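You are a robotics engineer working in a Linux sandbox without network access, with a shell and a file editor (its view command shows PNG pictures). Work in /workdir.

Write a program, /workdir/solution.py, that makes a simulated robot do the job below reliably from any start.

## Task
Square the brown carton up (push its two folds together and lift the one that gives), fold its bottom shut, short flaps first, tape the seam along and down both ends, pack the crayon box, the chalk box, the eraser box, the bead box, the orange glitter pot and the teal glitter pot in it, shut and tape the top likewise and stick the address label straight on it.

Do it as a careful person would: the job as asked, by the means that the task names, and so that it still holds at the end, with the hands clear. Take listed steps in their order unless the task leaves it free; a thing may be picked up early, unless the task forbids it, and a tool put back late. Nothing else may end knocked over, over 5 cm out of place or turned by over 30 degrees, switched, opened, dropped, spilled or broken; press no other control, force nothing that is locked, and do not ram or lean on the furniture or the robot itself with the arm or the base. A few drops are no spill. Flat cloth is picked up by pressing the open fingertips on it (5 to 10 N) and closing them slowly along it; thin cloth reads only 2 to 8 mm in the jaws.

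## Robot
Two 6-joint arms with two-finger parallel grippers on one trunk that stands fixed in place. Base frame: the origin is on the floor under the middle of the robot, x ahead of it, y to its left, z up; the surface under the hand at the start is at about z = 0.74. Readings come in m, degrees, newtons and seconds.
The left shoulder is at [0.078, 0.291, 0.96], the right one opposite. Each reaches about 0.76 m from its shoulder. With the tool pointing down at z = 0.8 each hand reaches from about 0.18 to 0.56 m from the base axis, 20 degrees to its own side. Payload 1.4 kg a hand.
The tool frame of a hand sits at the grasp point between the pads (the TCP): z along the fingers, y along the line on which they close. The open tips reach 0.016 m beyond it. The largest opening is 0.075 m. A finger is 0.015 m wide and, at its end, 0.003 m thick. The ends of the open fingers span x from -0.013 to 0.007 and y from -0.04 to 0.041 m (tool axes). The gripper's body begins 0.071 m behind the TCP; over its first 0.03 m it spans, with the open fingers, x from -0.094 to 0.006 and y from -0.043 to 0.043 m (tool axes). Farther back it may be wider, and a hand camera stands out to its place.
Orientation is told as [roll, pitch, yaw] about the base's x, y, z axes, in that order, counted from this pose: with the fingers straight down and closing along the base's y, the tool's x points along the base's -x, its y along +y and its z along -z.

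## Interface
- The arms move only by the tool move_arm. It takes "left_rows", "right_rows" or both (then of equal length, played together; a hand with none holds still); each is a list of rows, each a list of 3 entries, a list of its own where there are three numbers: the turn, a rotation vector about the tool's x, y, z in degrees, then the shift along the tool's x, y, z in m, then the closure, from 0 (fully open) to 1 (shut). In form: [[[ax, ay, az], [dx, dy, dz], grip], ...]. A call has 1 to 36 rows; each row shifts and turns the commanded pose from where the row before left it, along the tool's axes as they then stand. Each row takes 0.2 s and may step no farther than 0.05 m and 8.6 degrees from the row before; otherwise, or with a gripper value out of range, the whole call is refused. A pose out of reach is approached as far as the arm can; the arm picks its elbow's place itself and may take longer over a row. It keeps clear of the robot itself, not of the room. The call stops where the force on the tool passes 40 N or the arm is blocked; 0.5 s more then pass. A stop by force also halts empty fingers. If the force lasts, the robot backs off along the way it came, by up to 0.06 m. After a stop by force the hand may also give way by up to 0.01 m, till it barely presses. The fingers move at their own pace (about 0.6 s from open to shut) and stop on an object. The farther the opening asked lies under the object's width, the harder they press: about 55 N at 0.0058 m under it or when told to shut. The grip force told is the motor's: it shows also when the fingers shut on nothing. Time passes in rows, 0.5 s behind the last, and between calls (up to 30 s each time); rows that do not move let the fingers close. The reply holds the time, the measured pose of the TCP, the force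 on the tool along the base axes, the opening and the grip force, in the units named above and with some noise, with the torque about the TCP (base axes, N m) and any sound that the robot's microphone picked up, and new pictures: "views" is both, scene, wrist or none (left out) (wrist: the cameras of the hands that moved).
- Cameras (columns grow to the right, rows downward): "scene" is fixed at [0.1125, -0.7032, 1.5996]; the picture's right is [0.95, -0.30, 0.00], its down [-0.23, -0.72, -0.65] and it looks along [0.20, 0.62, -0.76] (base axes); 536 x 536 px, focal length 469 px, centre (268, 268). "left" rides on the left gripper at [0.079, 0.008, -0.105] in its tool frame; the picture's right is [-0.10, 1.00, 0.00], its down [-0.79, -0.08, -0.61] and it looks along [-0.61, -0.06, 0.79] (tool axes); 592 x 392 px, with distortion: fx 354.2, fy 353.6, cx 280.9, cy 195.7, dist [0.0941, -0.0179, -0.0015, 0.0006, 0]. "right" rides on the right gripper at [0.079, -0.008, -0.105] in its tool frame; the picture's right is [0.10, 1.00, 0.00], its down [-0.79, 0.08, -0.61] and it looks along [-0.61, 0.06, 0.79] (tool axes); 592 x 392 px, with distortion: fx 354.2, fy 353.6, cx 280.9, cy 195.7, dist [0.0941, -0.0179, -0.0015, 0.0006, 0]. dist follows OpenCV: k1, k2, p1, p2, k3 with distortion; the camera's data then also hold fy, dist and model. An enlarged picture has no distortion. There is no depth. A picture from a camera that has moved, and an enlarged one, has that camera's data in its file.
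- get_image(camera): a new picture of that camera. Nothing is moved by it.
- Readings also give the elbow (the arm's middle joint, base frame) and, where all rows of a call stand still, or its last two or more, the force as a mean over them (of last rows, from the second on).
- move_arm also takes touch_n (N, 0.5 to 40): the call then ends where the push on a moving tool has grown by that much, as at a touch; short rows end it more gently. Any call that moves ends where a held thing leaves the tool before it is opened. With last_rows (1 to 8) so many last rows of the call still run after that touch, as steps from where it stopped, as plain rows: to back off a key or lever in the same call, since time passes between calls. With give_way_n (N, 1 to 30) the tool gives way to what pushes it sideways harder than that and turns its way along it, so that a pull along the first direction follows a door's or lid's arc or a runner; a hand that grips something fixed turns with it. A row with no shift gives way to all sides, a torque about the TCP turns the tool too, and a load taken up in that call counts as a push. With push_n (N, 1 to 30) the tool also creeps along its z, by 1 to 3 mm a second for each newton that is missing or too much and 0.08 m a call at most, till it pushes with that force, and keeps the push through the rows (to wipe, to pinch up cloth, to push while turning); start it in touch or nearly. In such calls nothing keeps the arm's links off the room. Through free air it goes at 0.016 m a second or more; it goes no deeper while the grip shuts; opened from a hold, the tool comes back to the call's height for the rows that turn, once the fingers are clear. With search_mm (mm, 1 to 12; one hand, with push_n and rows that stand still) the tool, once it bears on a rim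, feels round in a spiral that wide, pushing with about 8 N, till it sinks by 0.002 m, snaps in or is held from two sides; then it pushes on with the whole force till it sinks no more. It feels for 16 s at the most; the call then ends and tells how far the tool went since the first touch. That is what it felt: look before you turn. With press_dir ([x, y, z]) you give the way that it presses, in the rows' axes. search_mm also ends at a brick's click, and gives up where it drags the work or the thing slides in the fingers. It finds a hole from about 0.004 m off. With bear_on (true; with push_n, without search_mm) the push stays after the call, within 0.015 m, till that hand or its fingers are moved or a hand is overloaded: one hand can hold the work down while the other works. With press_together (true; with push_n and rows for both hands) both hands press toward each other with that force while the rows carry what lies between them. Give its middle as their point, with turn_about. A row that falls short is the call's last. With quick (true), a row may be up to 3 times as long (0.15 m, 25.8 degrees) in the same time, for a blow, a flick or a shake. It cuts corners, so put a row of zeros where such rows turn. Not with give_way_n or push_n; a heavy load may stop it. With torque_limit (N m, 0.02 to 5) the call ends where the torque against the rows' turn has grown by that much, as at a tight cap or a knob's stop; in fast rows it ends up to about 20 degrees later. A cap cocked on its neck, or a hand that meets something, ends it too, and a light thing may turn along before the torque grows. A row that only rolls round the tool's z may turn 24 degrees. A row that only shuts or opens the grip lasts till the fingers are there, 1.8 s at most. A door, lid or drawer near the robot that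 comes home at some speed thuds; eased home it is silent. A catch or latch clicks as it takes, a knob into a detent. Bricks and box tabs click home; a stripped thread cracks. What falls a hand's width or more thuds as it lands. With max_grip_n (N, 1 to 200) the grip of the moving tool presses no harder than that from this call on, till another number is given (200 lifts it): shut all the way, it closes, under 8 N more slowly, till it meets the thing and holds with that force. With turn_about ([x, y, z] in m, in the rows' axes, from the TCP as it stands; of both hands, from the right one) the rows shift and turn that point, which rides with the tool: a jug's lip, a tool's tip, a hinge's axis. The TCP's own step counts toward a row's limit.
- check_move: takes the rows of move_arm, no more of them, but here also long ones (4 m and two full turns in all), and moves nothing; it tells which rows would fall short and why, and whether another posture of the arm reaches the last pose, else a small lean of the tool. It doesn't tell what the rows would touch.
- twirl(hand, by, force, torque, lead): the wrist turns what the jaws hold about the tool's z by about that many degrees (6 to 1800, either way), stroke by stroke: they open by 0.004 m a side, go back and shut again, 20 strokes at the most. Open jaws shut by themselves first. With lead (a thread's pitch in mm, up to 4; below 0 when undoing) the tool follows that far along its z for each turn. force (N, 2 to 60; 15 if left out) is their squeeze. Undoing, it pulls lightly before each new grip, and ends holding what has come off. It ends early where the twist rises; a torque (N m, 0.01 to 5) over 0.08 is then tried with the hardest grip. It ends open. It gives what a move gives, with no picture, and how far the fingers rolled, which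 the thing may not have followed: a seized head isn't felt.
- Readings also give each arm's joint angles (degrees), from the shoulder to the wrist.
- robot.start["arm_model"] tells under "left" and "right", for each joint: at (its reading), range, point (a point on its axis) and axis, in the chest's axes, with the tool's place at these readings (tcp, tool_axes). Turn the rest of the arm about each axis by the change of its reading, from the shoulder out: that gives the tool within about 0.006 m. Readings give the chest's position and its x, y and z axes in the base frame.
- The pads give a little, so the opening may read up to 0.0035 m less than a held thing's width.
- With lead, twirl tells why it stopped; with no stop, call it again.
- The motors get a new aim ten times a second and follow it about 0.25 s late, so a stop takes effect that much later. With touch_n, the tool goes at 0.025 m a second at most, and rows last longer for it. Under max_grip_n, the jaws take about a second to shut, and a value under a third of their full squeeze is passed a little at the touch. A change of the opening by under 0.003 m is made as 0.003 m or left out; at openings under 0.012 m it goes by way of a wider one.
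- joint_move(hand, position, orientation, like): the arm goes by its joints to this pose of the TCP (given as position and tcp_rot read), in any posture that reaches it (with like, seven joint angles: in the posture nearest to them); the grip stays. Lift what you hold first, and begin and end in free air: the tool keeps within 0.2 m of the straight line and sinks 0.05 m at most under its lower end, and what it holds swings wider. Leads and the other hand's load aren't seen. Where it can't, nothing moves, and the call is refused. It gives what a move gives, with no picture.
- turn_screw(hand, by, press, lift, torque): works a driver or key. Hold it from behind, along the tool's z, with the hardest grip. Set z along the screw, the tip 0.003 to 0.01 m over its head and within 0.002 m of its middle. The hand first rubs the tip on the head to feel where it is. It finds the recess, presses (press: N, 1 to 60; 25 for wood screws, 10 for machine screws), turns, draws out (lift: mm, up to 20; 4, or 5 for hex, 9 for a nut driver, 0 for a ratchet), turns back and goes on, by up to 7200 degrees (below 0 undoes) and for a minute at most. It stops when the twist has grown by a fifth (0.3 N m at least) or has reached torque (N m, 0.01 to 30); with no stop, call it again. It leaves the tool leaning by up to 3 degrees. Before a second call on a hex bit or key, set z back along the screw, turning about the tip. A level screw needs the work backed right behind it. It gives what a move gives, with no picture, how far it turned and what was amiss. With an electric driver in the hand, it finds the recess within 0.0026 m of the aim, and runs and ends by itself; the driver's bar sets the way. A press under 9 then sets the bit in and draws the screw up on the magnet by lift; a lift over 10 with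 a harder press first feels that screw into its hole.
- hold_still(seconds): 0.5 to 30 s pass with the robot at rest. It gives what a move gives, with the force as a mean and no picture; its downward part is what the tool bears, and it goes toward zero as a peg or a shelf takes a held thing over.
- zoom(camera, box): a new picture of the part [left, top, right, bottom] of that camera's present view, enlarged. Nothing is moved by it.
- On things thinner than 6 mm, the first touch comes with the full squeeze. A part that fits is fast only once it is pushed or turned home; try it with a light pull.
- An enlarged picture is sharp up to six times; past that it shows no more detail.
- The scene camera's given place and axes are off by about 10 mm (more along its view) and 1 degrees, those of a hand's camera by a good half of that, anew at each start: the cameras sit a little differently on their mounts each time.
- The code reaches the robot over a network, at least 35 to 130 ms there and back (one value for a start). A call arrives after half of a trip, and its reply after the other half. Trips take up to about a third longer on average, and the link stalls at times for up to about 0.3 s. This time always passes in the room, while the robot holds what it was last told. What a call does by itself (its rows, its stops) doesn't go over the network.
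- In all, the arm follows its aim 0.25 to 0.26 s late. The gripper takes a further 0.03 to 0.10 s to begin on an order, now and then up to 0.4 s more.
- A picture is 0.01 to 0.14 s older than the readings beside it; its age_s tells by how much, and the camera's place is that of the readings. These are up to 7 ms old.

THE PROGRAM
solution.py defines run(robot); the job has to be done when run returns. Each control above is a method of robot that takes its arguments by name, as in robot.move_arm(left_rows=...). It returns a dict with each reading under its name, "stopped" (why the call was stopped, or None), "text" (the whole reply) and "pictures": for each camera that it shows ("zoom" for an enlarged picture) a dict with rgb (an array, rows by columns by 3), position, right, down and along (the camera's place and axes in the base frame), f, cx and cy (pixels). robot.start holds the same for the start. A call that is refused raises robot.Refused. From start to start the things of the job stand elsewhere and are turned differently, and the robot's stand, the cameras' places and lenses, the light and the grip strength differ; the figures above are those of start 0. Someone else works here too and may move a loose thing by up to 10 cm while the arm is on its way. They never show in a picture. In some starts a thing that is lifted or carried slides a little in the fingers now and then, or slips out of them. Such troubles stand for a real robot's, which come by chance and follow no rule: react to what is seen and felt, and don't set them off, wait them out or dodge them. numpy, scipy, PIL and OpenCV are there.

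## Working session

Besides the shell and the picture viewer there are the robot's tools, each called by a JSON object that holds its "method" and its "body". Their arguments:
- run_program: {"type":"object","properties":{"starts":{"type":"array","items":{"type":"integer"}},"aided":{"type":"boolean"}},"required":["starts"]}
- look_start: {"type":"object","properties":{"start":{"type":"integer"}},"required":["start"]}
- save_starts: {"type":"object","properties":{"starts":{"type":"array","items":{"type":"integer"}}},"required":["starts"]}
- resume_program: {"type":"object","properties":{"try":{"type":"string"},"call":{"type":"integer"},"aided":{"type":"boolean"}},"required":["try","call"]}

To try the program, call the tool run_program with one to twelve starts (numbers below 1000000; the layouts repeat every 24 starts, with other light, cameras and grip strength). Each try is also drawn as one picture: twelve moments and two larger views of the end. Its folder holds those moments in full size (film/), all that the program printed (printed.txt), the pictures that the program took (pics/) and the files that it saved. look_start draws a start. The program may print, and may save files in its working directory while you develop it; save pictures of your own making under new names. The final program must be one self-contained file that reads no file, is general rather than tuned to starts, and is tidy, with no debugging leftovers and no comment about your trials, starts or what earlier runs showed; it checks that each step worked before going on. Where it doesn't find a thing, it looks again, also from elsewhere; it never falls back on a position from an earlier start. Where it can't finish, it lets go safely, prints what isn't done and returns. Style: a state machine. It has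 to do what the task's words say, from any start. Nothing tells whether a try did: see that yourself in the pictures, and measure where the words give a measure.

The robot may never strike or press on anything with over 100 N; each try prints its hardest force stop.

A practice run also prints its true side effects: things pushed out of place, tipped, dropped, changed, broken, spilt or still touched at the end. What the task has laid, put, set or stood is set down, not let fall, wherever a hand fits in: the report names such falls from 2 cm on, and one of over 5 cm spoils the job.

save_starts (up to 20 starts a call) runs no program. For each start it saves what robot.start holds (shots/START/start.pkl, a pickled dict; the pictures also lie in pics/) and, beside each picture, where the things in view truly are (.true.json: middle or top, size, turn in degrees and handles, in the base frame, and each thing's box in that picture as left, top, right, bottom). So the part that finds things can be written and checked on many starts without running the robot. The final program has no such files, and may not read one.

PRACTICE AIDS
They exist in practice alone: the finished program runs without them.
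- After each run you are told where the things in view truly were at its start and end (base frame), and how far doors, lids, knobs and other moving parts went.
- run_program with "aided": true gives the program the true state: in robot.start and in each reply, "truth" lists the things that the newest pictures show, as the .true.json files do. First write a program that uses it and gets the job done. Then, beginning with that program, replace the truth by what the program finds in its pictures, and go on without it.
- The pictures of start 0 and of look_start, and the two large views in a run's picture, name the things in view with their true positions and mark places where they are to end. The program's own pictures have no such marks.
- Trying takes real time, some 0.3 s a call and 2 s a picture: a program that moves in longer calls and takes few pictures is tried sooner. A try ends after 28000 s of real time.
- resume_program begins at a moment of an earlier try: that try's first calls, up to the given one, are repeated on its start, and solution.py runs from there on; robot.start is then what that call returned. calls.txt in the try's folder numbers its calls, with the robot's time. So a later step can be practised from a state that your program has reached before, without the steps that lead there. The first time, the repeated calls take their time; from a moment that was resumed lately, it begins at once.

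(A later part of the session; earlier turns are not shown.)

```bash
cd /workdir; cat src/a_head.py; cat src/g6_label.py; cat dev/t221.py
```

```text
"""Erect, tape, pack, close and label a carton with two soft arms.

The job is a state machine (class Job). The arms first calibrate themselves on the flat carton.
Lengths are in metres, angles in degrees, places in the robot's base frame.
"""
import re
from collections import Counter, namedtuple
from contextlib import suppress

import cv2
import numpy as np
from scipy import ndimage
from scipy.optimize import least_squares
from scipy.spatial.transform import Rotation, Slerp

X, Y, Z = np.eye(3)
HANDS = ("left", "right")
SIDE = {"left": 1.0, "right": -1.0}
TABLE = 0.74


class Trouble(Exception):
    """A step did not work and could not be put right."""


# ---------------------------------------------------------------- geometry

def vec(*numbers):
    return np.array(numbers, float)


def norm(v):
    return float(np.linalg.norm(v))


def unit(v):
    return np.asarray(v, float) / (np.linalg.norm(v, axis=-1, keepdims=True) + 1e-12)


def dot(a, b):
    return (a * b).sum(-1)


def sin(degrees):
    return np.sin(np.radians(degrees))


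def cos(degrees):
    return np.cos(np.radians(degrees))


def angle_of(x, y):
    return np.degrees(np.arctan2(y, x))


def heading(v):
    return float(angle_of(v[0], v[1]))


def wrap(angle, period=360.0):
    return (angle + period / 2) % period - period / 2


def rot(axis, degrees):
    x, y, z = unit(axis)
    cross = np.array([[0, -z, y], [z, 0, -x], [-y, x, 0]])
    return np.eye(3) + sin(degrees) * cross + (1 - cos(degrees)) * cross @ cross


def rotvec(R):
    return np.degrees(Rotation.from_matrix(R).as_rotvec())


def from_rotvec(v):
    return rot(v, norm(v))


def axes(z, x=None, y=None):
    """Right-handed axes from the z axis and a hint for one of the others."""
    z = unit(z)
    y = unit(np.cross(z, x)) if x is not None else unit(np.asarray(y, float) - np.dot(y, z) * z)
    return np.column_stack([np.cross(y, z), y, z])


class Pose(namedtuple("Pose", "p R")):
    """A place and a turn. `a @ b` chains poses, `a @ points` maps points out of the frame."""

    def __matmul__(self, other):
        if isinstance(other, Pose):
            return Pose(self.p + self.R @ other.p, self.R @ other.R)
        return self.p + np.asarray(other, float) @ self.R.T

    def inverse(self):
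        return Pose(-self.R.T @ self.p, self.R.T)

    def local(self, points):
        return (np.asarray(points, float) - self.p) @ self.R

    def shifted(self, by):
        return Pose(self.p + by, self.R)

    def turned(self, R, about):
        return Pose(about + R @ (self.p - about), R @ self.R)

    def toward(self, other, part):
        turn = from_rotvec(part * rotvec(self.R.T @ other.R))
        return Pose(self.p + part * (other.p - self.p), self.R @ turn)

    @property
    def yaw(self):
        return heading(self.R[:, 0])


def stack(poses):
    return Pose(np.array([pose.p for pose in poses]), np.array([pose.R for pose in poses]))


def level(x, y, z, yaw):
    return Pose(vec(x, y, z), rot(Z, yaw))


Block = namedtuple("Block", "pose half")


def block(frame, low, high):
    """The box between two corners of a frame."""
    low, high = np.asarray(low, float), np.asarray(high, float)
    return Block(Pose(frame @ ((low + high) / 2), frame.R), np.abs(high - low) / 2)


def moved(box, frame):
    return Block(frame @ box.pose, box.half)


def distance_to(box, points):
    beyond = np.abs(box.pose.local(points)) - box.half
    return np.linalg.norm(np.maximum(beyond, 0), axis=-1) + np.minimum(beyond.max(-1), 0)


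def corners_of(box):
    return box.pose @ (vec(*[(x, y, z) for x in (-1, 1) for y in (-1, 1) for z in (-1, 1)]) * box.half)


def gap(box, others):
    """The least distance between the corners of one box and the others, or theirs and it."""
    return min(distance_to(a, corners_of(b)).min() for other in others for a, b in ((box, other), (other, box)))


def near(frame, other, distance, turn):
    return norm((frame.p - other.p)[:2]) < distance and abs(wrap(frame.yaw - other.yaw)) < turn


def inside(corners, points):
    """How far points lie inside a convex outline."""
    sides = unit(np.roll(corners, -1, 0) - corners)
    return dot(points[..., None, :2] - corners, sides[:, ::-1] * vec(-1, 1)).min(-1)


BASE = level(0, 0, 0, 0)



# ---------------------------------------------------------------- the label
#
# The label's frame: x from the end that stands out of the feeder to the other, z up.

LABEL = vec(.114, .076)
LABEL_HEIGHT, FREE_LENGTH = TABLE + .075, .101
LAYING = (48, 38, 28, 18, 10)


def feeder_under(label):
    return block(label, (-.033, -.06, -.075), (.085, .06, -.001))


def label_place(carton):
    return carton.pose @ level(0, -.028, HINGE_HEIGHT[LEFT] + SKIN, 0)


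def labelling_spots(card, on_table):
    """Places for the shut carton that give the right arm more room to lay the label level."""
    cartons = [standing(x, y, yaw, upper=SHUT, lower=SHUT) for x in (.44, .475, .51) for y in (.03, .1) for yaw in (-37, -20)]
    return [carton for carton in cartons if on_table(carton.pose.p) > .11 and gap(carton.hull, [card]) > .03]


def put_finger(body, hand, points, carton, force, partners):
    """Press shut fingertips on the lid at the first of these points; give tool axes that suit them all."""
    arm = body.arms[hand]
    R = body.attitude(hand, [points[0] + .03 * Z, *points[::-1]], [TABLE_TOP] + body.surroundings,
                      [[carton.hull]] * (len(points) + 1), partners)
    if arm.force.any():
        body.move(**{hand: [FREE, arm.aimed.shifted(.04 * Z)]}, speed=.08)
    body.approach(hand, tip_at(points[0] + .025 * Z, R), 1, 0)
    body.move(**{hand: [tip_at(points[0], R), -force * Z]}, speed=.05)
    return R


class Labelling:
    """The right hand pinches the label's free end, draws it off, and lays it from its other end on.

    The pinch has a bearing in the label's plane and one or the other finger on top. The hand cannot be
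    held level, so the held end is pitched and twisted, at the feeder and over the lid, as far as needed.
    A twisted label lands askew, so the plan may choose one of the other places for the carton."""

    def __init__(self, body, label, carton, elsewhere=()):
        self.body, self.label, self.taken = body, label, False
        self.others = [TABLE_TOP] + [thing for name, thing in body.things.items() if name not in ("carton", "feeder")]
        bends, picks = [(pitch, twist) for pitch in (0, 10, 20, 30, 40) for twist in (0, 10, 20, 30, 38)], {}
        for pinch in [(bearing, flip) for bearing in range(-100, 101, 10) for flip in (1, -1)]:
            rooms = body.easiest("right", [self.drawing(pinch, *bend) for bend in bends], self.others + [carton.hull],
                                 width=.02, touched=[feeder_under(label)])
            costs = crowding(rooms[:, None], 14) + [.01 * pitch ** 2 + .02 * twist ** 2 for pitch, twist in bends]
            if rooms[costs.argmin()] > -3:
                picks[pinch] = costs.min(), bends[costs.argmin()]
        plans = [self.plan(picks, carton, 0)]
        if plans[0][0] > 70:
            plans += [self.plan(picks, other, 60) for other in elsewhere]
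        cost, self.carton, pinch, lay = min(plans, key=lambda plan: plan[0])
        if pinch is None:
            raise Trouble("the label is out of reach")
        log("  label", ints([min(plan[0], 999) for plan in plans]), ints(1000 * self.carton.pose.p[:2]), round(self.carton.pose.yaw), pinch, picks[pinch][1], lay)
        self.way = self.drawing(pinch, *picks[pinch][1])
        self.choose(pinch, *lay)

    def plan(self, picks, carton, extra):
        """The cost, the carton, the pinch and the bend of the best way to lay the label with the carton standing so."""
        body, self.carton = self.body, carton
        bends = [(turn, pitch, twist) for turn in (0, 180) for pitch in (10, 20, 30, 40) for twist in (0, 5, 10, 15, 22, 28)]
        steep, plans = ATTITUDES[ATTITUDES[:, 2, 2] < -.6][::2], [(np.inf, carton, None, None)]
        for pinch, (cost, _) in picks.items():
            ways = [[self.choose(pinch, *bend).pose(LAYING[0], .012), self.pose(LAYING[-1]), self.off(.03)] for bend in bends]
            rooms = body.easiest("right", ways, self.others + [feeder_under(self.label)], width=.01, touched=[carton.hull])
            costs = crowding(rooms[:, None], 14) + [.04 * (pitch - 30) ** 2 + .3 * twist ** 2 for _, pitch, twist in bends]
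            if rooms[costs.argmin()] > -3:
                self.choose(pinch, *bends[costs.argmin()])
                pin = body.ease("left", tip_at(self.pin, steep), width=0, touched=[carton.hull],
                                partner=body.right.angles(self.pose(LAYING[-1]))).max()
                plans.append((extra + cost + costs.min() + crowding(vec(pin), 16), carton, pinch, bends[costs.argmin()]))
        return min(plans, key=lambda plan: plan[0])

    @staticmethod
    def holding(point, pinch, pitch, twist):
        """The hand in the label's axes, with the middle of the held end at a point."""
        bearing, flip = pinch
        R = rot(Y, pitch) @ rot(X, -np.sign(bearing) * twist) @ rot(Z, bearing) @ axes(X, y=flip * Z)
        return tip_at(point - .021 * np.clip(bearing / 40, -1, 1) * Y, R)

    def drawing(self, pinch, pitch, twist):
        """The hand before the label, on it, and drawing it out and up."""
        on = self.holding(-.045 * X, pinch, pitch, twist)
        *way, up = [self.label @ on.shifted(by) for by in
                    (-.03 * unit(on.R[:, 2] * vec(1, 1, 0)), 0, vec(-.02, 0, .015), vec(-.005, 0, .11))]
        return way + [up.turned(rot(np.cross(up.p - self.body.right.foot, Z), 18), up @ TIP)]

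    def choose(self, pinch, turn, pitch, twist):
        self.hold = pinch, pitch, twist
        self.place = self.aim = label_place(self.carton).turned(rot(Z, turn), label_place(self.carton).p)
        return self

    @property
    def pin(self):
        return self.place @ vec(.032, 0, .001) + .012 * self.carton.pose.R[:, 1]

    def pose(self, slope, above=0.0):
        """The hand while the label slopes down to its place on the lid."""
        pinch, pitch, twist = self.hold
        held = vec(LABEL[0] / 2 - FREE_LENGTH * cos(slope), 0, FREE_LENGTH * sin(slope) + above + .0003 * twist)
        return self.aim @ self.holding(held, pinch, pitch, twist)

    def off(self, distance):
        """The hand when it has slid so far off the laid label."""
        pose = self.pose(LAYING[-1])
        return pose.shifted(distance * (unit(-pose.R[:, 2] * vec(1, 1, 0) - self.place.R[:, 0]) + .27 * Z))

    def take(self):
        """Jaws that shut hard by the feeder's edge may stop the arm, but hold the label all the same."""
        body = self.body
        before, on, *drawn = self.way
        body.approach("right", before, closure(.03), 0)
        body.move(right=on, speed=.05)
        body.settle("right")
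        self.taken = True
        with suppress(Trouble):
            body.move(right=[closure(.022), closure(.014), 1, 1, 1])
        body.move(right=[1, *drawn], speed=.04)

    def bring(self):
        self.aim = self.place
        self.body.right.carry(self.holding(np.zeros(3), self.hold[0], 0, 0).inverse(), vec((.04, 0, -.02, .045), (.08, 0, -.045, .045)))
        self.body.travel("right", self.pose(LAYING[0], .05), pace=.7)
        self.body.right.carry()
        self.lower()

    def lower(self):
        """Until the far end just lies on the lid, where it does not stick yet."""
        self.body.move(right=self.pose(LAYING[0], .012), speed=.08)
        self.body.settle("right")
        self.body.move(right=[self.pose(slope) for slope in LAYING[:3]], speed=.04)
        self.body.settle("right", tries=1)

    def correct(self, seen):
        """Lift it off again and lay it so that what is seen comes to its place; tell whether the arm can."""
        lifted, before = self.pose(LAYING[1], .012), self.aim
        self.aim = self.place @ seen.inverse() @ before
        if not near(self.aim, self.place, .04, 16) or self.body.right.room(self.pose(LAYING[0], .012), self.pose(LAYING[-1])) < 0:
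            self.aim = before
            return False
        self.body.move(right=lifted, speed=.04)
        self.lower()
        return True

    def stick(self):
        body = self.body
        body.move(right=[self.pose(slope) for slope in LAYING[3:]], speed=.04)
        put_finger(body, "left", [self.pin], self.carton, 11, [body.right.q])
        self.taken = False
        body.move(right=[closure(.016)] * 3)
        body.move(right=self.off(.045), speed=.04)
        body.move(left=[FREE, body.left.aimed.shifted(.04 * Z)], speed=.08)
        body.park("left", "right")


def smooth(body, carton, label):
    """The left hand holds the carton while the right one strokes the label down, toward the robot."""
    label = label.turned(rot(Z, 180 * (label.R[:, 0] @ carton.pose.R[:, 0] < 0)), label.p)
    strokes = [[label @ vec(x, y, .001) for x in (.048, -.08)] for y in (0, -.025, .025)]
    ends = [point for stroke in strokes for point in stroke]
    put_finger(body, "left", [carton.pose @ vec(0, .055, HINGE_HEIGHT[LEFT] + SKIN)], carton, 14,
               body.right.angles(stack([tip_at(point, pointing(60, 25)) for point in ends])))
    R = put_finger(body, "right", ends, carton, 5, [body.left.q])
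    for k, (start, end) in enumerate(strokes):
        if k:
            body.move(right=[tip_at(start + .015 * Z, R), tip_at(start, R), -5 * Z], speed=.08)
        body.move(right=(tip_at(end, R), 2 * unit(end - start) - 5 * Z), speed=.06); log("   stroke", ints(1000 * label.local(body.right.tip)))
        body.move(right=(tip_at(end + .015 * Z, R), FREE), speed=.08)
    body.move(left=[FREE, body.left.aimed.shifted(.04 * Z)], speed=.08)
from data import *
import sys
fs=[('148_start228',n) for n in (110,122,137,147)]+[('148_start222',1026)]
for r,n in fs:
    cam,d=load(glob.glob('/workdir/runs/%s/d%04d_gun0.pkl'%(r,n))[0]); t=d['truth']['red tape gun']
    a=spot(cam,LOOKS['gun']); b=spot(cam,FALLEN_GUN)
    print(r,n,cam.rgb.shape,t['centre'],t['yaw'],t['tilt'])
    for f in (a,b): print('    ',None if f.found is None else (ints(1000*f.found.p),round(f.found.yaw)),np.round(f[1:],2))
for r,n in [('148_start228',113),('148_start228',127),('140_start95',556),('148_start222',1031)]:
    g=glob.glob('/workdir/runs/%s/d%04d_gun0.pkl'%(r,n))
    if not g: continue
    cam,d=load(g[0]); t=d['truth']['red tape gun']; P=level(t['centre'][0]+.005,t['centre'][1]-.004,TABLE,t['yaw']+3)
    f=locate([cam],FALLEN_GUN,P,.006); print(r,n,t['centre'],t['yaw'],t['tilt'],None if f.found is None else (ints(1000*f.found.p),round(f.found.yaw)),np.round(f[1:],2))
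```

```bash
cd /workdir; cat src/*.py > tmp/lib.py; cd dev; cat data.py; cat devlib.py | head -120; python3 t221.py
```

```text
from off import *
import zlib
def load(f):
    raw=open(f,'rb').read()
    try: d=pickle.loads(raw)
    except Exception: d=pickle.loads(zlib.decompress(raw))
    c=object.__new__(Camera); c.rgb=cv2.imdecode(np.frombuffer(d['rgb'],np.uint8),1).astype(np.float32)
    c.pose=Pose(d['p'],d['R']); c.f=d['f']; c.c=d['c']; c.dist=d['dist']
    c.clear=np.ones(c.rgb.shape[:2],np.uint8)
    for h,(q,e,w) in d.get('q',{}).items():
        a=BODY.arms[h]; a.errors=e; m,r=a.balls(q[None],w); c.hide(m[0],r)
    return c,d
BODY=fake_body()
def save(name,ims,cols,scale=1.0):
    h=max(i.shape[0] for i in ims); w=max(i.shape[1] for i in ims); rows=(len(ims)+cols-1)//cols
    M=np.zeros((rows*h,cols*w,3),np.uint8)
    for k,i in enumerate(ims): M[k//cols*h:k//cols*h+i.shape[0],k%cols*w:k%cols*w+i.shape[1]]=np.clip(i,0,255)
    if scale!=1: M=cv2.resize(M,None,fx=scale,fy=scale,interpolation=cv2.INTER_AREA)
    cv2.imwrite('/workdir/tmp/'+name,M[...,::-1])
def aimed(c,p,r,n=160):
    R=axes(p-c.pose.p,x=c.pose.R[:,0]); u=(np.arange(n)-n/2+.5)/(n/2)*r/norm(p-c.pose.p)
    rays=np.stack([*np.meshgrid(u,u),np.ones((n,n))],-1); px=c.project(c.pose.p+rays@R.T)
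    return c.sample(px),c.shows(px).mean()
def scene_set(n,run='090'):
    """calibrated scene pictures of a dumped start, and its truth"""
    f='/workdir/tmp/set%d.pkl'%n
    L={g.split('/')[-1][6:-4]:load(g) for g in sorted(glob.glob('/workdir/runs/%s_start%d/d*.pkl'%(run,n)))}
    T=truth(n); T.update(L['full'][1]['truth']); flat=flat_truth(T)
    cams={k:c for k,(c,d) in L.items()}; c=cams['z45_5']; e=aligned_on_flat(c,flat) or aligned_on_flat(c,flat,70)
    err=lambda x: BASE.turned(from_rotvec(x[3:6]),c.pose.p).shifted(.01*x[:3])
    fl=lambda x: flat@level(0,0,0,.3*x[6])
    x=np.zeros(7) if e is None else least_squares(lambda x: np.r_[np.arcsinh(.5*edge_misfit(c.placed(err(x)@c.pose),e,fl(x)))/2.5,x],np.zeros(7)).x
    return {k:v.placed(err(x)@v.pose) for k,v in cams.items()},T,x
def true_place(T,name):
    key={'gun':'red tape gun','feeder':'address label','card':'leaflet'}.get(name,name)
    if key not in T: return None
    t=T[key]; P=level(*t['centre'][:2],TABLE,t['yaw']+(90 if name in('feeder','card') else 0))
    return P@level(-.0965,0,0,0) if name=='card' else P
def err(P,Q,period):
    if Q is None or P is None: return '?'
    d=1000*Q.local(P.p); return '%d,%d,%d'%(round(d[0]),round(d[1]),round(wrap(P.yaw-Q.yaw,period)) if period else 0)
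def draw(im,c,parts,col=(255,0,0)):
    for part in parts: cv2.polylines(im,[cv2.convexHull(np.rint(16*c.project(part)).astype(np.int32))],True,col,1,cv2.LINE_AA,4)
def mosaic(cams):
    f=cams['full']; m=f.placed(f.pose); m.f=2*f.f; m.c=2*f.c+.5; m.rgb=cv2.resize(f.rgb,None,fx=2,fy=2,interpolation=cv2.INTER_CUBIC).clip(0,255); m.clear=cv2.resize(f.clear,None,fx=2,fy=2)
    px=np.stack(np.meshgrid(np.arange(1072.),np.arange(1072.)),-1); pts=m.pose.p+m.rays(px)
    for k,c in cams.items():
        if k!='full': q=c.project(pts); ok=c.shows(q); m.rgb[ok]=c.sample(q)[ok]
    return m
def only_table(c,H):
    m=np.zeros(c.clear.shape,np.uint8); cv2.fillConvexPoly(m,np.rint(c.project(np.c_[H,np.full(len(H),TABLE)])).astype(np.int32),1); c=c.placed(c.pose); c.clear=c.clear&m; return c

# ======== development harness
import base64, pickle, time, traceback, zlib, inspect
np.set_printoptions(precision=3, suppress=True, linewidth=220)
LOG = open('log.txt', 'w')
TROUBLES = []
def log(*a):
    if a and isinstance(a[0], str) and a[0] == 'TROUBLE':
        TROUBLES.append(a); arms('trouble'); snap('trouble', None if 'carton' in SPY.job.body.things else vec(.45, 0, .8), .35)
    print(*a, file=LOG, flush=True)
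def where(e):
    return '@' + '>'.join('%s:%d' % (f.name, f.lineno) for f in traceback.extract_tb(e.__traceback__)[1:]) if isinstance(e, Trouble) else traceback.format_exc()
RESUME = None
class Spy:
    def __init__(self, robot, calls=0):
        self._r = robot; self.start = robot.start; self.Refused = robot.Refused; self.calls = calls; self.truth = {}; self.clock = robot.start.get('clock', 0); self.job = None; self.verbose = False; self.last = robot.start
        self.note(robot.start)
    def note(self, r):
        self.clock = r.get('clock', self.clock)
        for t in r.get('truth') or []:
            self.truth[t['name']] = dict(t, call=self.calls)
        if 'left_position' in r: self.last = r
    def __getattr__(self, name):
        f = getattr(self._r, name)
        def call(**k):
            r = f(**k); self.calls += 1; self.note(r)
            extra = [l for l in r['text'].split('\n') if name not in ('zoom', 'get_image') and not l.startswith(('left_', 'right_', 'chest', 'clock', 'left joints allow', 'right joints allow', 'truth', 'stops so far'))]
            if r['stopped'] or extra: log('  #%d t%.0f %s !!' % (self.calls, self.clock, name), r['stopped'] or '', ' ; '.join(extra)[:300])
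            return r
        return call
SPY = None
def arms(tag='', hands=HANDS):
    b = SPY.job.body
    log('#%d t%.0f %s' % (SPY.calls, SPY.clock, tag), ' | '.join('%s %s e%s r%s f%s w%.0f F%.0f L%s' % (h[0], ints(1000 * b.arms[h].tip), ints(1000 * (b.arms[h].tip - b.arms[h].aimed @ TIP)), ints(rotvec(b.arms[h].pose.R @ b.arms[h].aimed.R.T)), ints(b.arms[h].felt), 1000*b.arms[h].width, norm(SPY.last[h+'_wrist_force']), ints(10*b.arms[h].lead[1:4])) for h in hands))
def ints(v):
    return '(' + ','.join('%d' % round(x) for x in v) + ')'
def carton_truth():
    s = ''; T = SPY.truth
    for n, t in sorted(T.items(), key=lambda kv: kv[0].split()[::-1]):
        if n.startswith('brown carton') and 'now' in t and t['call'] >= SPY.calls - 1:
            w = n.split()[2:]; k = w[1][0]
            if k == 'w' or abs(t['now']) > 4: s += ' %s%s:%.0f' % (dict(back='K', front='F', left='L', right='R')[w[0]], k, t['now'])
    b = T.get('brown carton inside')
    return s + (' in %s %s' % (ints(1000 * vec(*b['top'])), b.get('yaw')) if b and b['call'] >= SPY.calls - 1 else '')
def keep(c, tag='', parts=(), points=()):
    im = np.clip(c.rgb, 0, 255).astype(np.uint8)[..., ::-1].copy()
    for part in parts: cv2.polylines(im, [cv2.convexHull(np.rint(16 * np.clip(c.project(part), -2000, 3000)).astype(np.int32))], True, (255, 0, 255), 1, cv2.LINE_AA, 4)
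    cv2.imwrite('s%04d_%s.jpg' % (SPY.calls, str(tag).replace(' ', '_')), im, [1, 88])
def dump(cam, tag, **more):
    d = dict(rgb=cv2.imencode('.jpg', np.clip(cam.rgb, 0, 255).astype(np.uint8), [1, 96])[1], p=cam.pose.p, R=cam.pose.R, f=cam.f, c=cam.c, dist=cam.dist, call=SPY.calls, truth=SPY.truth,
             q={h: (a.q, a.errors, a.width) for h, a in SPY.job.body.arms.items()}, **{k: pack(v) for k, v in more.items()})
    pickle.dump(d, open('d%04d_%s.pkl' % (SPY.calls, str(tag).replace(' ', '_')), 'wb'))
def true_place(name):
    t = SPY.truth.get({'gun': 'red tape gun', 'feeder': 'address label', 'card': 'leaflet'}.get(name, name))
    if not t or 'yaw' not in t: return None, ''
    P = level(*t['centre'][:2], TABLE, t['yaw'] + (90 if name in ('feeder', 'card') else 0))
    return (P @ level(-.0965, 0, 0, 0) if name == 'card' else P), ('' if t['call'] >= SPY.calls - 2 else ' old') + (' tilt %s' % t['tilt'] if t.get('tilt', 0) > 5 and name != 'card' else '')
def seen(name, fit, cameras, guess=None, doubt=None):
    if name == 'flat':
        return log('   #%d flat' % SPY.calls, ints(1000 * fit.p[:2]), round(fit.yaw, 1))
    q = 'o%.2f c%.2f s%.2f' % fit[1:]; F = fit.found
    if name == 'carton':
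        log('   #%d carton' % SPY.calls, *(() if F is None else (ints(1000 * F.pose.p), round(F.pose.yaw), 'th%.0f' % F.corner, ints(F.upper))), q, '|', carton_truth())
        for k, c in enumerate(cameras): keep(c, SPY.job.state + str(k), [] if F is None else panel_corners(F)); dump(c, SPY.job.state + str(k), guess=guess, doubt={a: b for a, b in doubt.items() if a != 'board'}, found=F)
        return
    if name == 'label':
        for c in cameras: keep(c, 'label_fit', [] if F is None else [brick((*-LABEL / 2, 0), (*LABEL / 2, 0), F)]); dump(c, 'label_fit', place=guess, found=F)
        return log('   #%d label' % SPY.calls, *(() if F is None else (ints(1000 * guess.local(F.p)), round(wrap(F.yaw - guess.yaw), 1))), q)
    T, note = true_place(name); e = ''
    if T is not None and F is not None: e = 'err %s %d%s' % (ints(1000 * (F.p - T.p)[:2]), 0 if 'pot' in name else round(wrap(F.yaw - T.yaw, 180 if name in GOODS else 360)), note)
    log('   #%d %s' % (SPY.calls, name), *(() if F is None else (ints(1000 * F.p[:2]), round(F.yaw))), q, e)
    if SPY.job.state not in ('survey', 'find_carton') or name == 'card':
        for k, c in enumerate(cameras):
            keep(c, '%s%d' % (name, k), [] if F is None else [p for l in layers_at(LOOKS[name], F) for p in l]); dump(c, '%s%d' % (name, k), found=F)
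def snap(tag='', at=None, size=.26):
    job = SPY.job; C = job.body.things.get('carton')
    c = job.body.look(C.pose.p + .03 * Z if at is None else at, size); log('   #%d %s' % (SPY.calls, tag), true_pose(), carton_truth()); keep(c, tag); return c
def true_pose():
    F = true_frame(None)
    return '' if F is None else 'T%s %d%s' % (ints(1000 * F.p), round(wrap(heading(F.R[:, 1]) - 90, 180)), '' if abs(F.R[2, 2]) > .998 else ' tilt%d' % round(np.degrees(np.arccos(abs(F.R[2, 2])))))
SNAPS = False
def dbg(t):
    if not SNAPS: return arms(t)
    b = SPY.job.body; C = b.things.get('carton'); c = b.look(C.pose.p + .03 * Z, .26); keep(c, t); F = true_frame(None)
    if F is not None and abs(F.R[2, 2]) > .9: G = level(*F.p, wrap(heading(F.R[:, 1]) - 90 + 38, 180) - 38)
    else: G = BASE
    log('#%d %s' % (SPY.calls, t), ' | '.join('%s %s e%s r%.0f f%s w%.0f' % (h[0], ints(1000 * G.local(a.tip)), ints(1000 * (a.tip - a.aimed @ TIP) @ G.R), norm(rotvec(a.pose.R @ a.aimed.R.T)), ints(a.felt @ G.R), 1000 * a.width) for h, a in b.arms.items() if norm(a.aimed.p - b.parks[h].p) > .03), true_pose(), carton_truth())
def fitlog(tag, guess, **doubt):
    c = SPY.job.body.look(guess.pose.p + .03 * Z, .26); f = locate_carton([c], guess, **{**dict(spread=.015, turn=8, shear=10, bend=(8, 15, 8, 8)), **doubt}); F = f.found
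    log('   #%d %s' % (SPY.calls, tag), ints(1000 * F.pose.p), round(F.pose.yaw), 'th%.0f' % F.corner, ints(F.upper), 'o%.2f c%.2f s%.2f' % f[1:], '|', carton_truth()); keep(c, tag, panel_corners(F)); return F
def tape_views(job, C):
    body = job.body; dump(body.look(C.pose.p + .04 * Z, .15), 'tape_top', carton=C)
    for h, x in (('left', -1), ('right', 1)):
        c = body.view(h, C.pose @ vec(x * .11, 0, .02), .22, C.pose.R @ vec(x, 0, .5)); keep(c, 'tape_' + h); dump(c, 'tape_' + h, carton=C); body.park(h)
def inside_view(job):
    C = job.carton
    for n in GOODS:
        t = SPY.truth.get(n)
        if t and PACK[n] not in job.todo and t['call'] >= SPY.calls - 1: log('      ', n, ints(1000 * C.pose.local(t['centre'])), round(wrap(t['yaw'] - C.pose.yaw, 180)), t.get('tilt'))
    if not set(PACK.values()) & set(job.todo):
        c = job.body.view('left', C.pose.p, .3); keep(c, 'inside'); dump(c, 'inside', carton=C)
def label_view(job, A, tag):
    F = A.label if tag == 'taken' else A.place if tag == 'laid' else label_place(job.carton)
    c = job.body.look(F.p, .15); keep(c, 'label_' + tag); dump(c, 'label_' + tag, place=F, hold=A.hold); t = SPY.truth.get('address label')
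    if t and t['call'] == SPY.calls: log('    label', tag, ints(1000 * F.local(vec(*t['centre']))), 'yaw %.1f' % wrap(t['yaw'] + 90 - F.yaw, 180), 'tilt', t['tilt'])
def pack(o):
    if isinstance(o, tuple) and hasattr(o, '_fields'): return ('__nt__', type(o).__name__, [pack(v) for v in o])
    if isinstance(o, dict): return {k: pack(v) for k, v in o.items()}
    if isinstance(o, list): return [pack(v) for v in o]
    if isinstance(o, tuple): return ('__t__', [pack(v) for v in o])
    if hasattr(o, '__dict__') and type(o).__name__ in globals(): return ('__o__', type(o).__name__, pack({k: v for k, v in o.__dict__.items() if k not in ('robot', 'left', 'right') and not (k == 'body' and type(o).__name__ != 'Job')}))
    return o
def checkpoint():
    job = SPY.job; job.body.scene.rgb = np.zeros(job.body.scene.rgb.shape, np.uint8)
    open('ck_%04d_%s.pkl' % (SPY.calls, job.state), 'wb').write(zlib.compress(pickle.dumps((SPY.calls, pack(job), SPY.truth))))
    log('== %s #%d t%.0f wall %.0f' % (job.state, SPY.calls, SPY.clock, time.time() - T0))
def unpack_state(o):
    if isinstance(o, dict): return {k: unpack_state(v) for k, v in o.items()}
    if isinstance(o, list): return [unpack_state(v) for v in o]
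    if isinstance(o, tuple):
148_start228 110 (1072, 1072, 3) [0.555, -0.23, 0.789] -60.0 90
     ('(501,-148,740)', 107) [0.5  0.84 1.  ]
     ('(529,-246,740)', -60) [0.95 1.57 1.  ]
148_start228 122 (1072, 1072, 3) [0.555, -0.23, 0.789] -59.0 90
     ('(499,-149,740)', 108) [0.49 0.83 1.  ]
     ('(529,-246,740)', -58) [0.95 1.58 1.  ]
148_start228 137 (1072, 1072, 3) [0.555, -0.23, 0.789] -59.0 90
     ('(499,-149,740)', 108) [0.5  0.84 1.  ]
     ('(529,-247,740)', -58) [0.95 1.57 1.  ]
148_start228 147 (392, 592, 3) [0.554, -0.231, 0.789] -58.0 90
     ('(521,-176,740)', 84) [0.67 1.09 0.16]
     None [0. 0. 0.]
148_start222 1026 (1072, 1072, 3) [0.425, -0.275, 0.769] 8.0 0
     ('(427,-269,740)', 10) [0.92 1.61 1.  ]
     ('(434,-284,740)', 26) [0.55 0.95 1.  ]
148_start228 113 [0.555, -0.23, 0.789] -59.0 90 ('(528,-248,740)', -58) [0.99 1.86 0.27]
148_start228 127 [0.555, -0.23, 0.789] -59.0 90 ('(527,-249,740)', -58) [0.98 1.85 0.26]
140_start95 556 [0.219, -0.476, 0.777] 42.0 90 ('(243,-496,740)', 40) [0.98 1.72 0.16]
148_start222 1031 [0.425, -0.275, 0.769] 8.0 0 ('(428,-339,740)', -4) [0.45 0.53 0.58]
```

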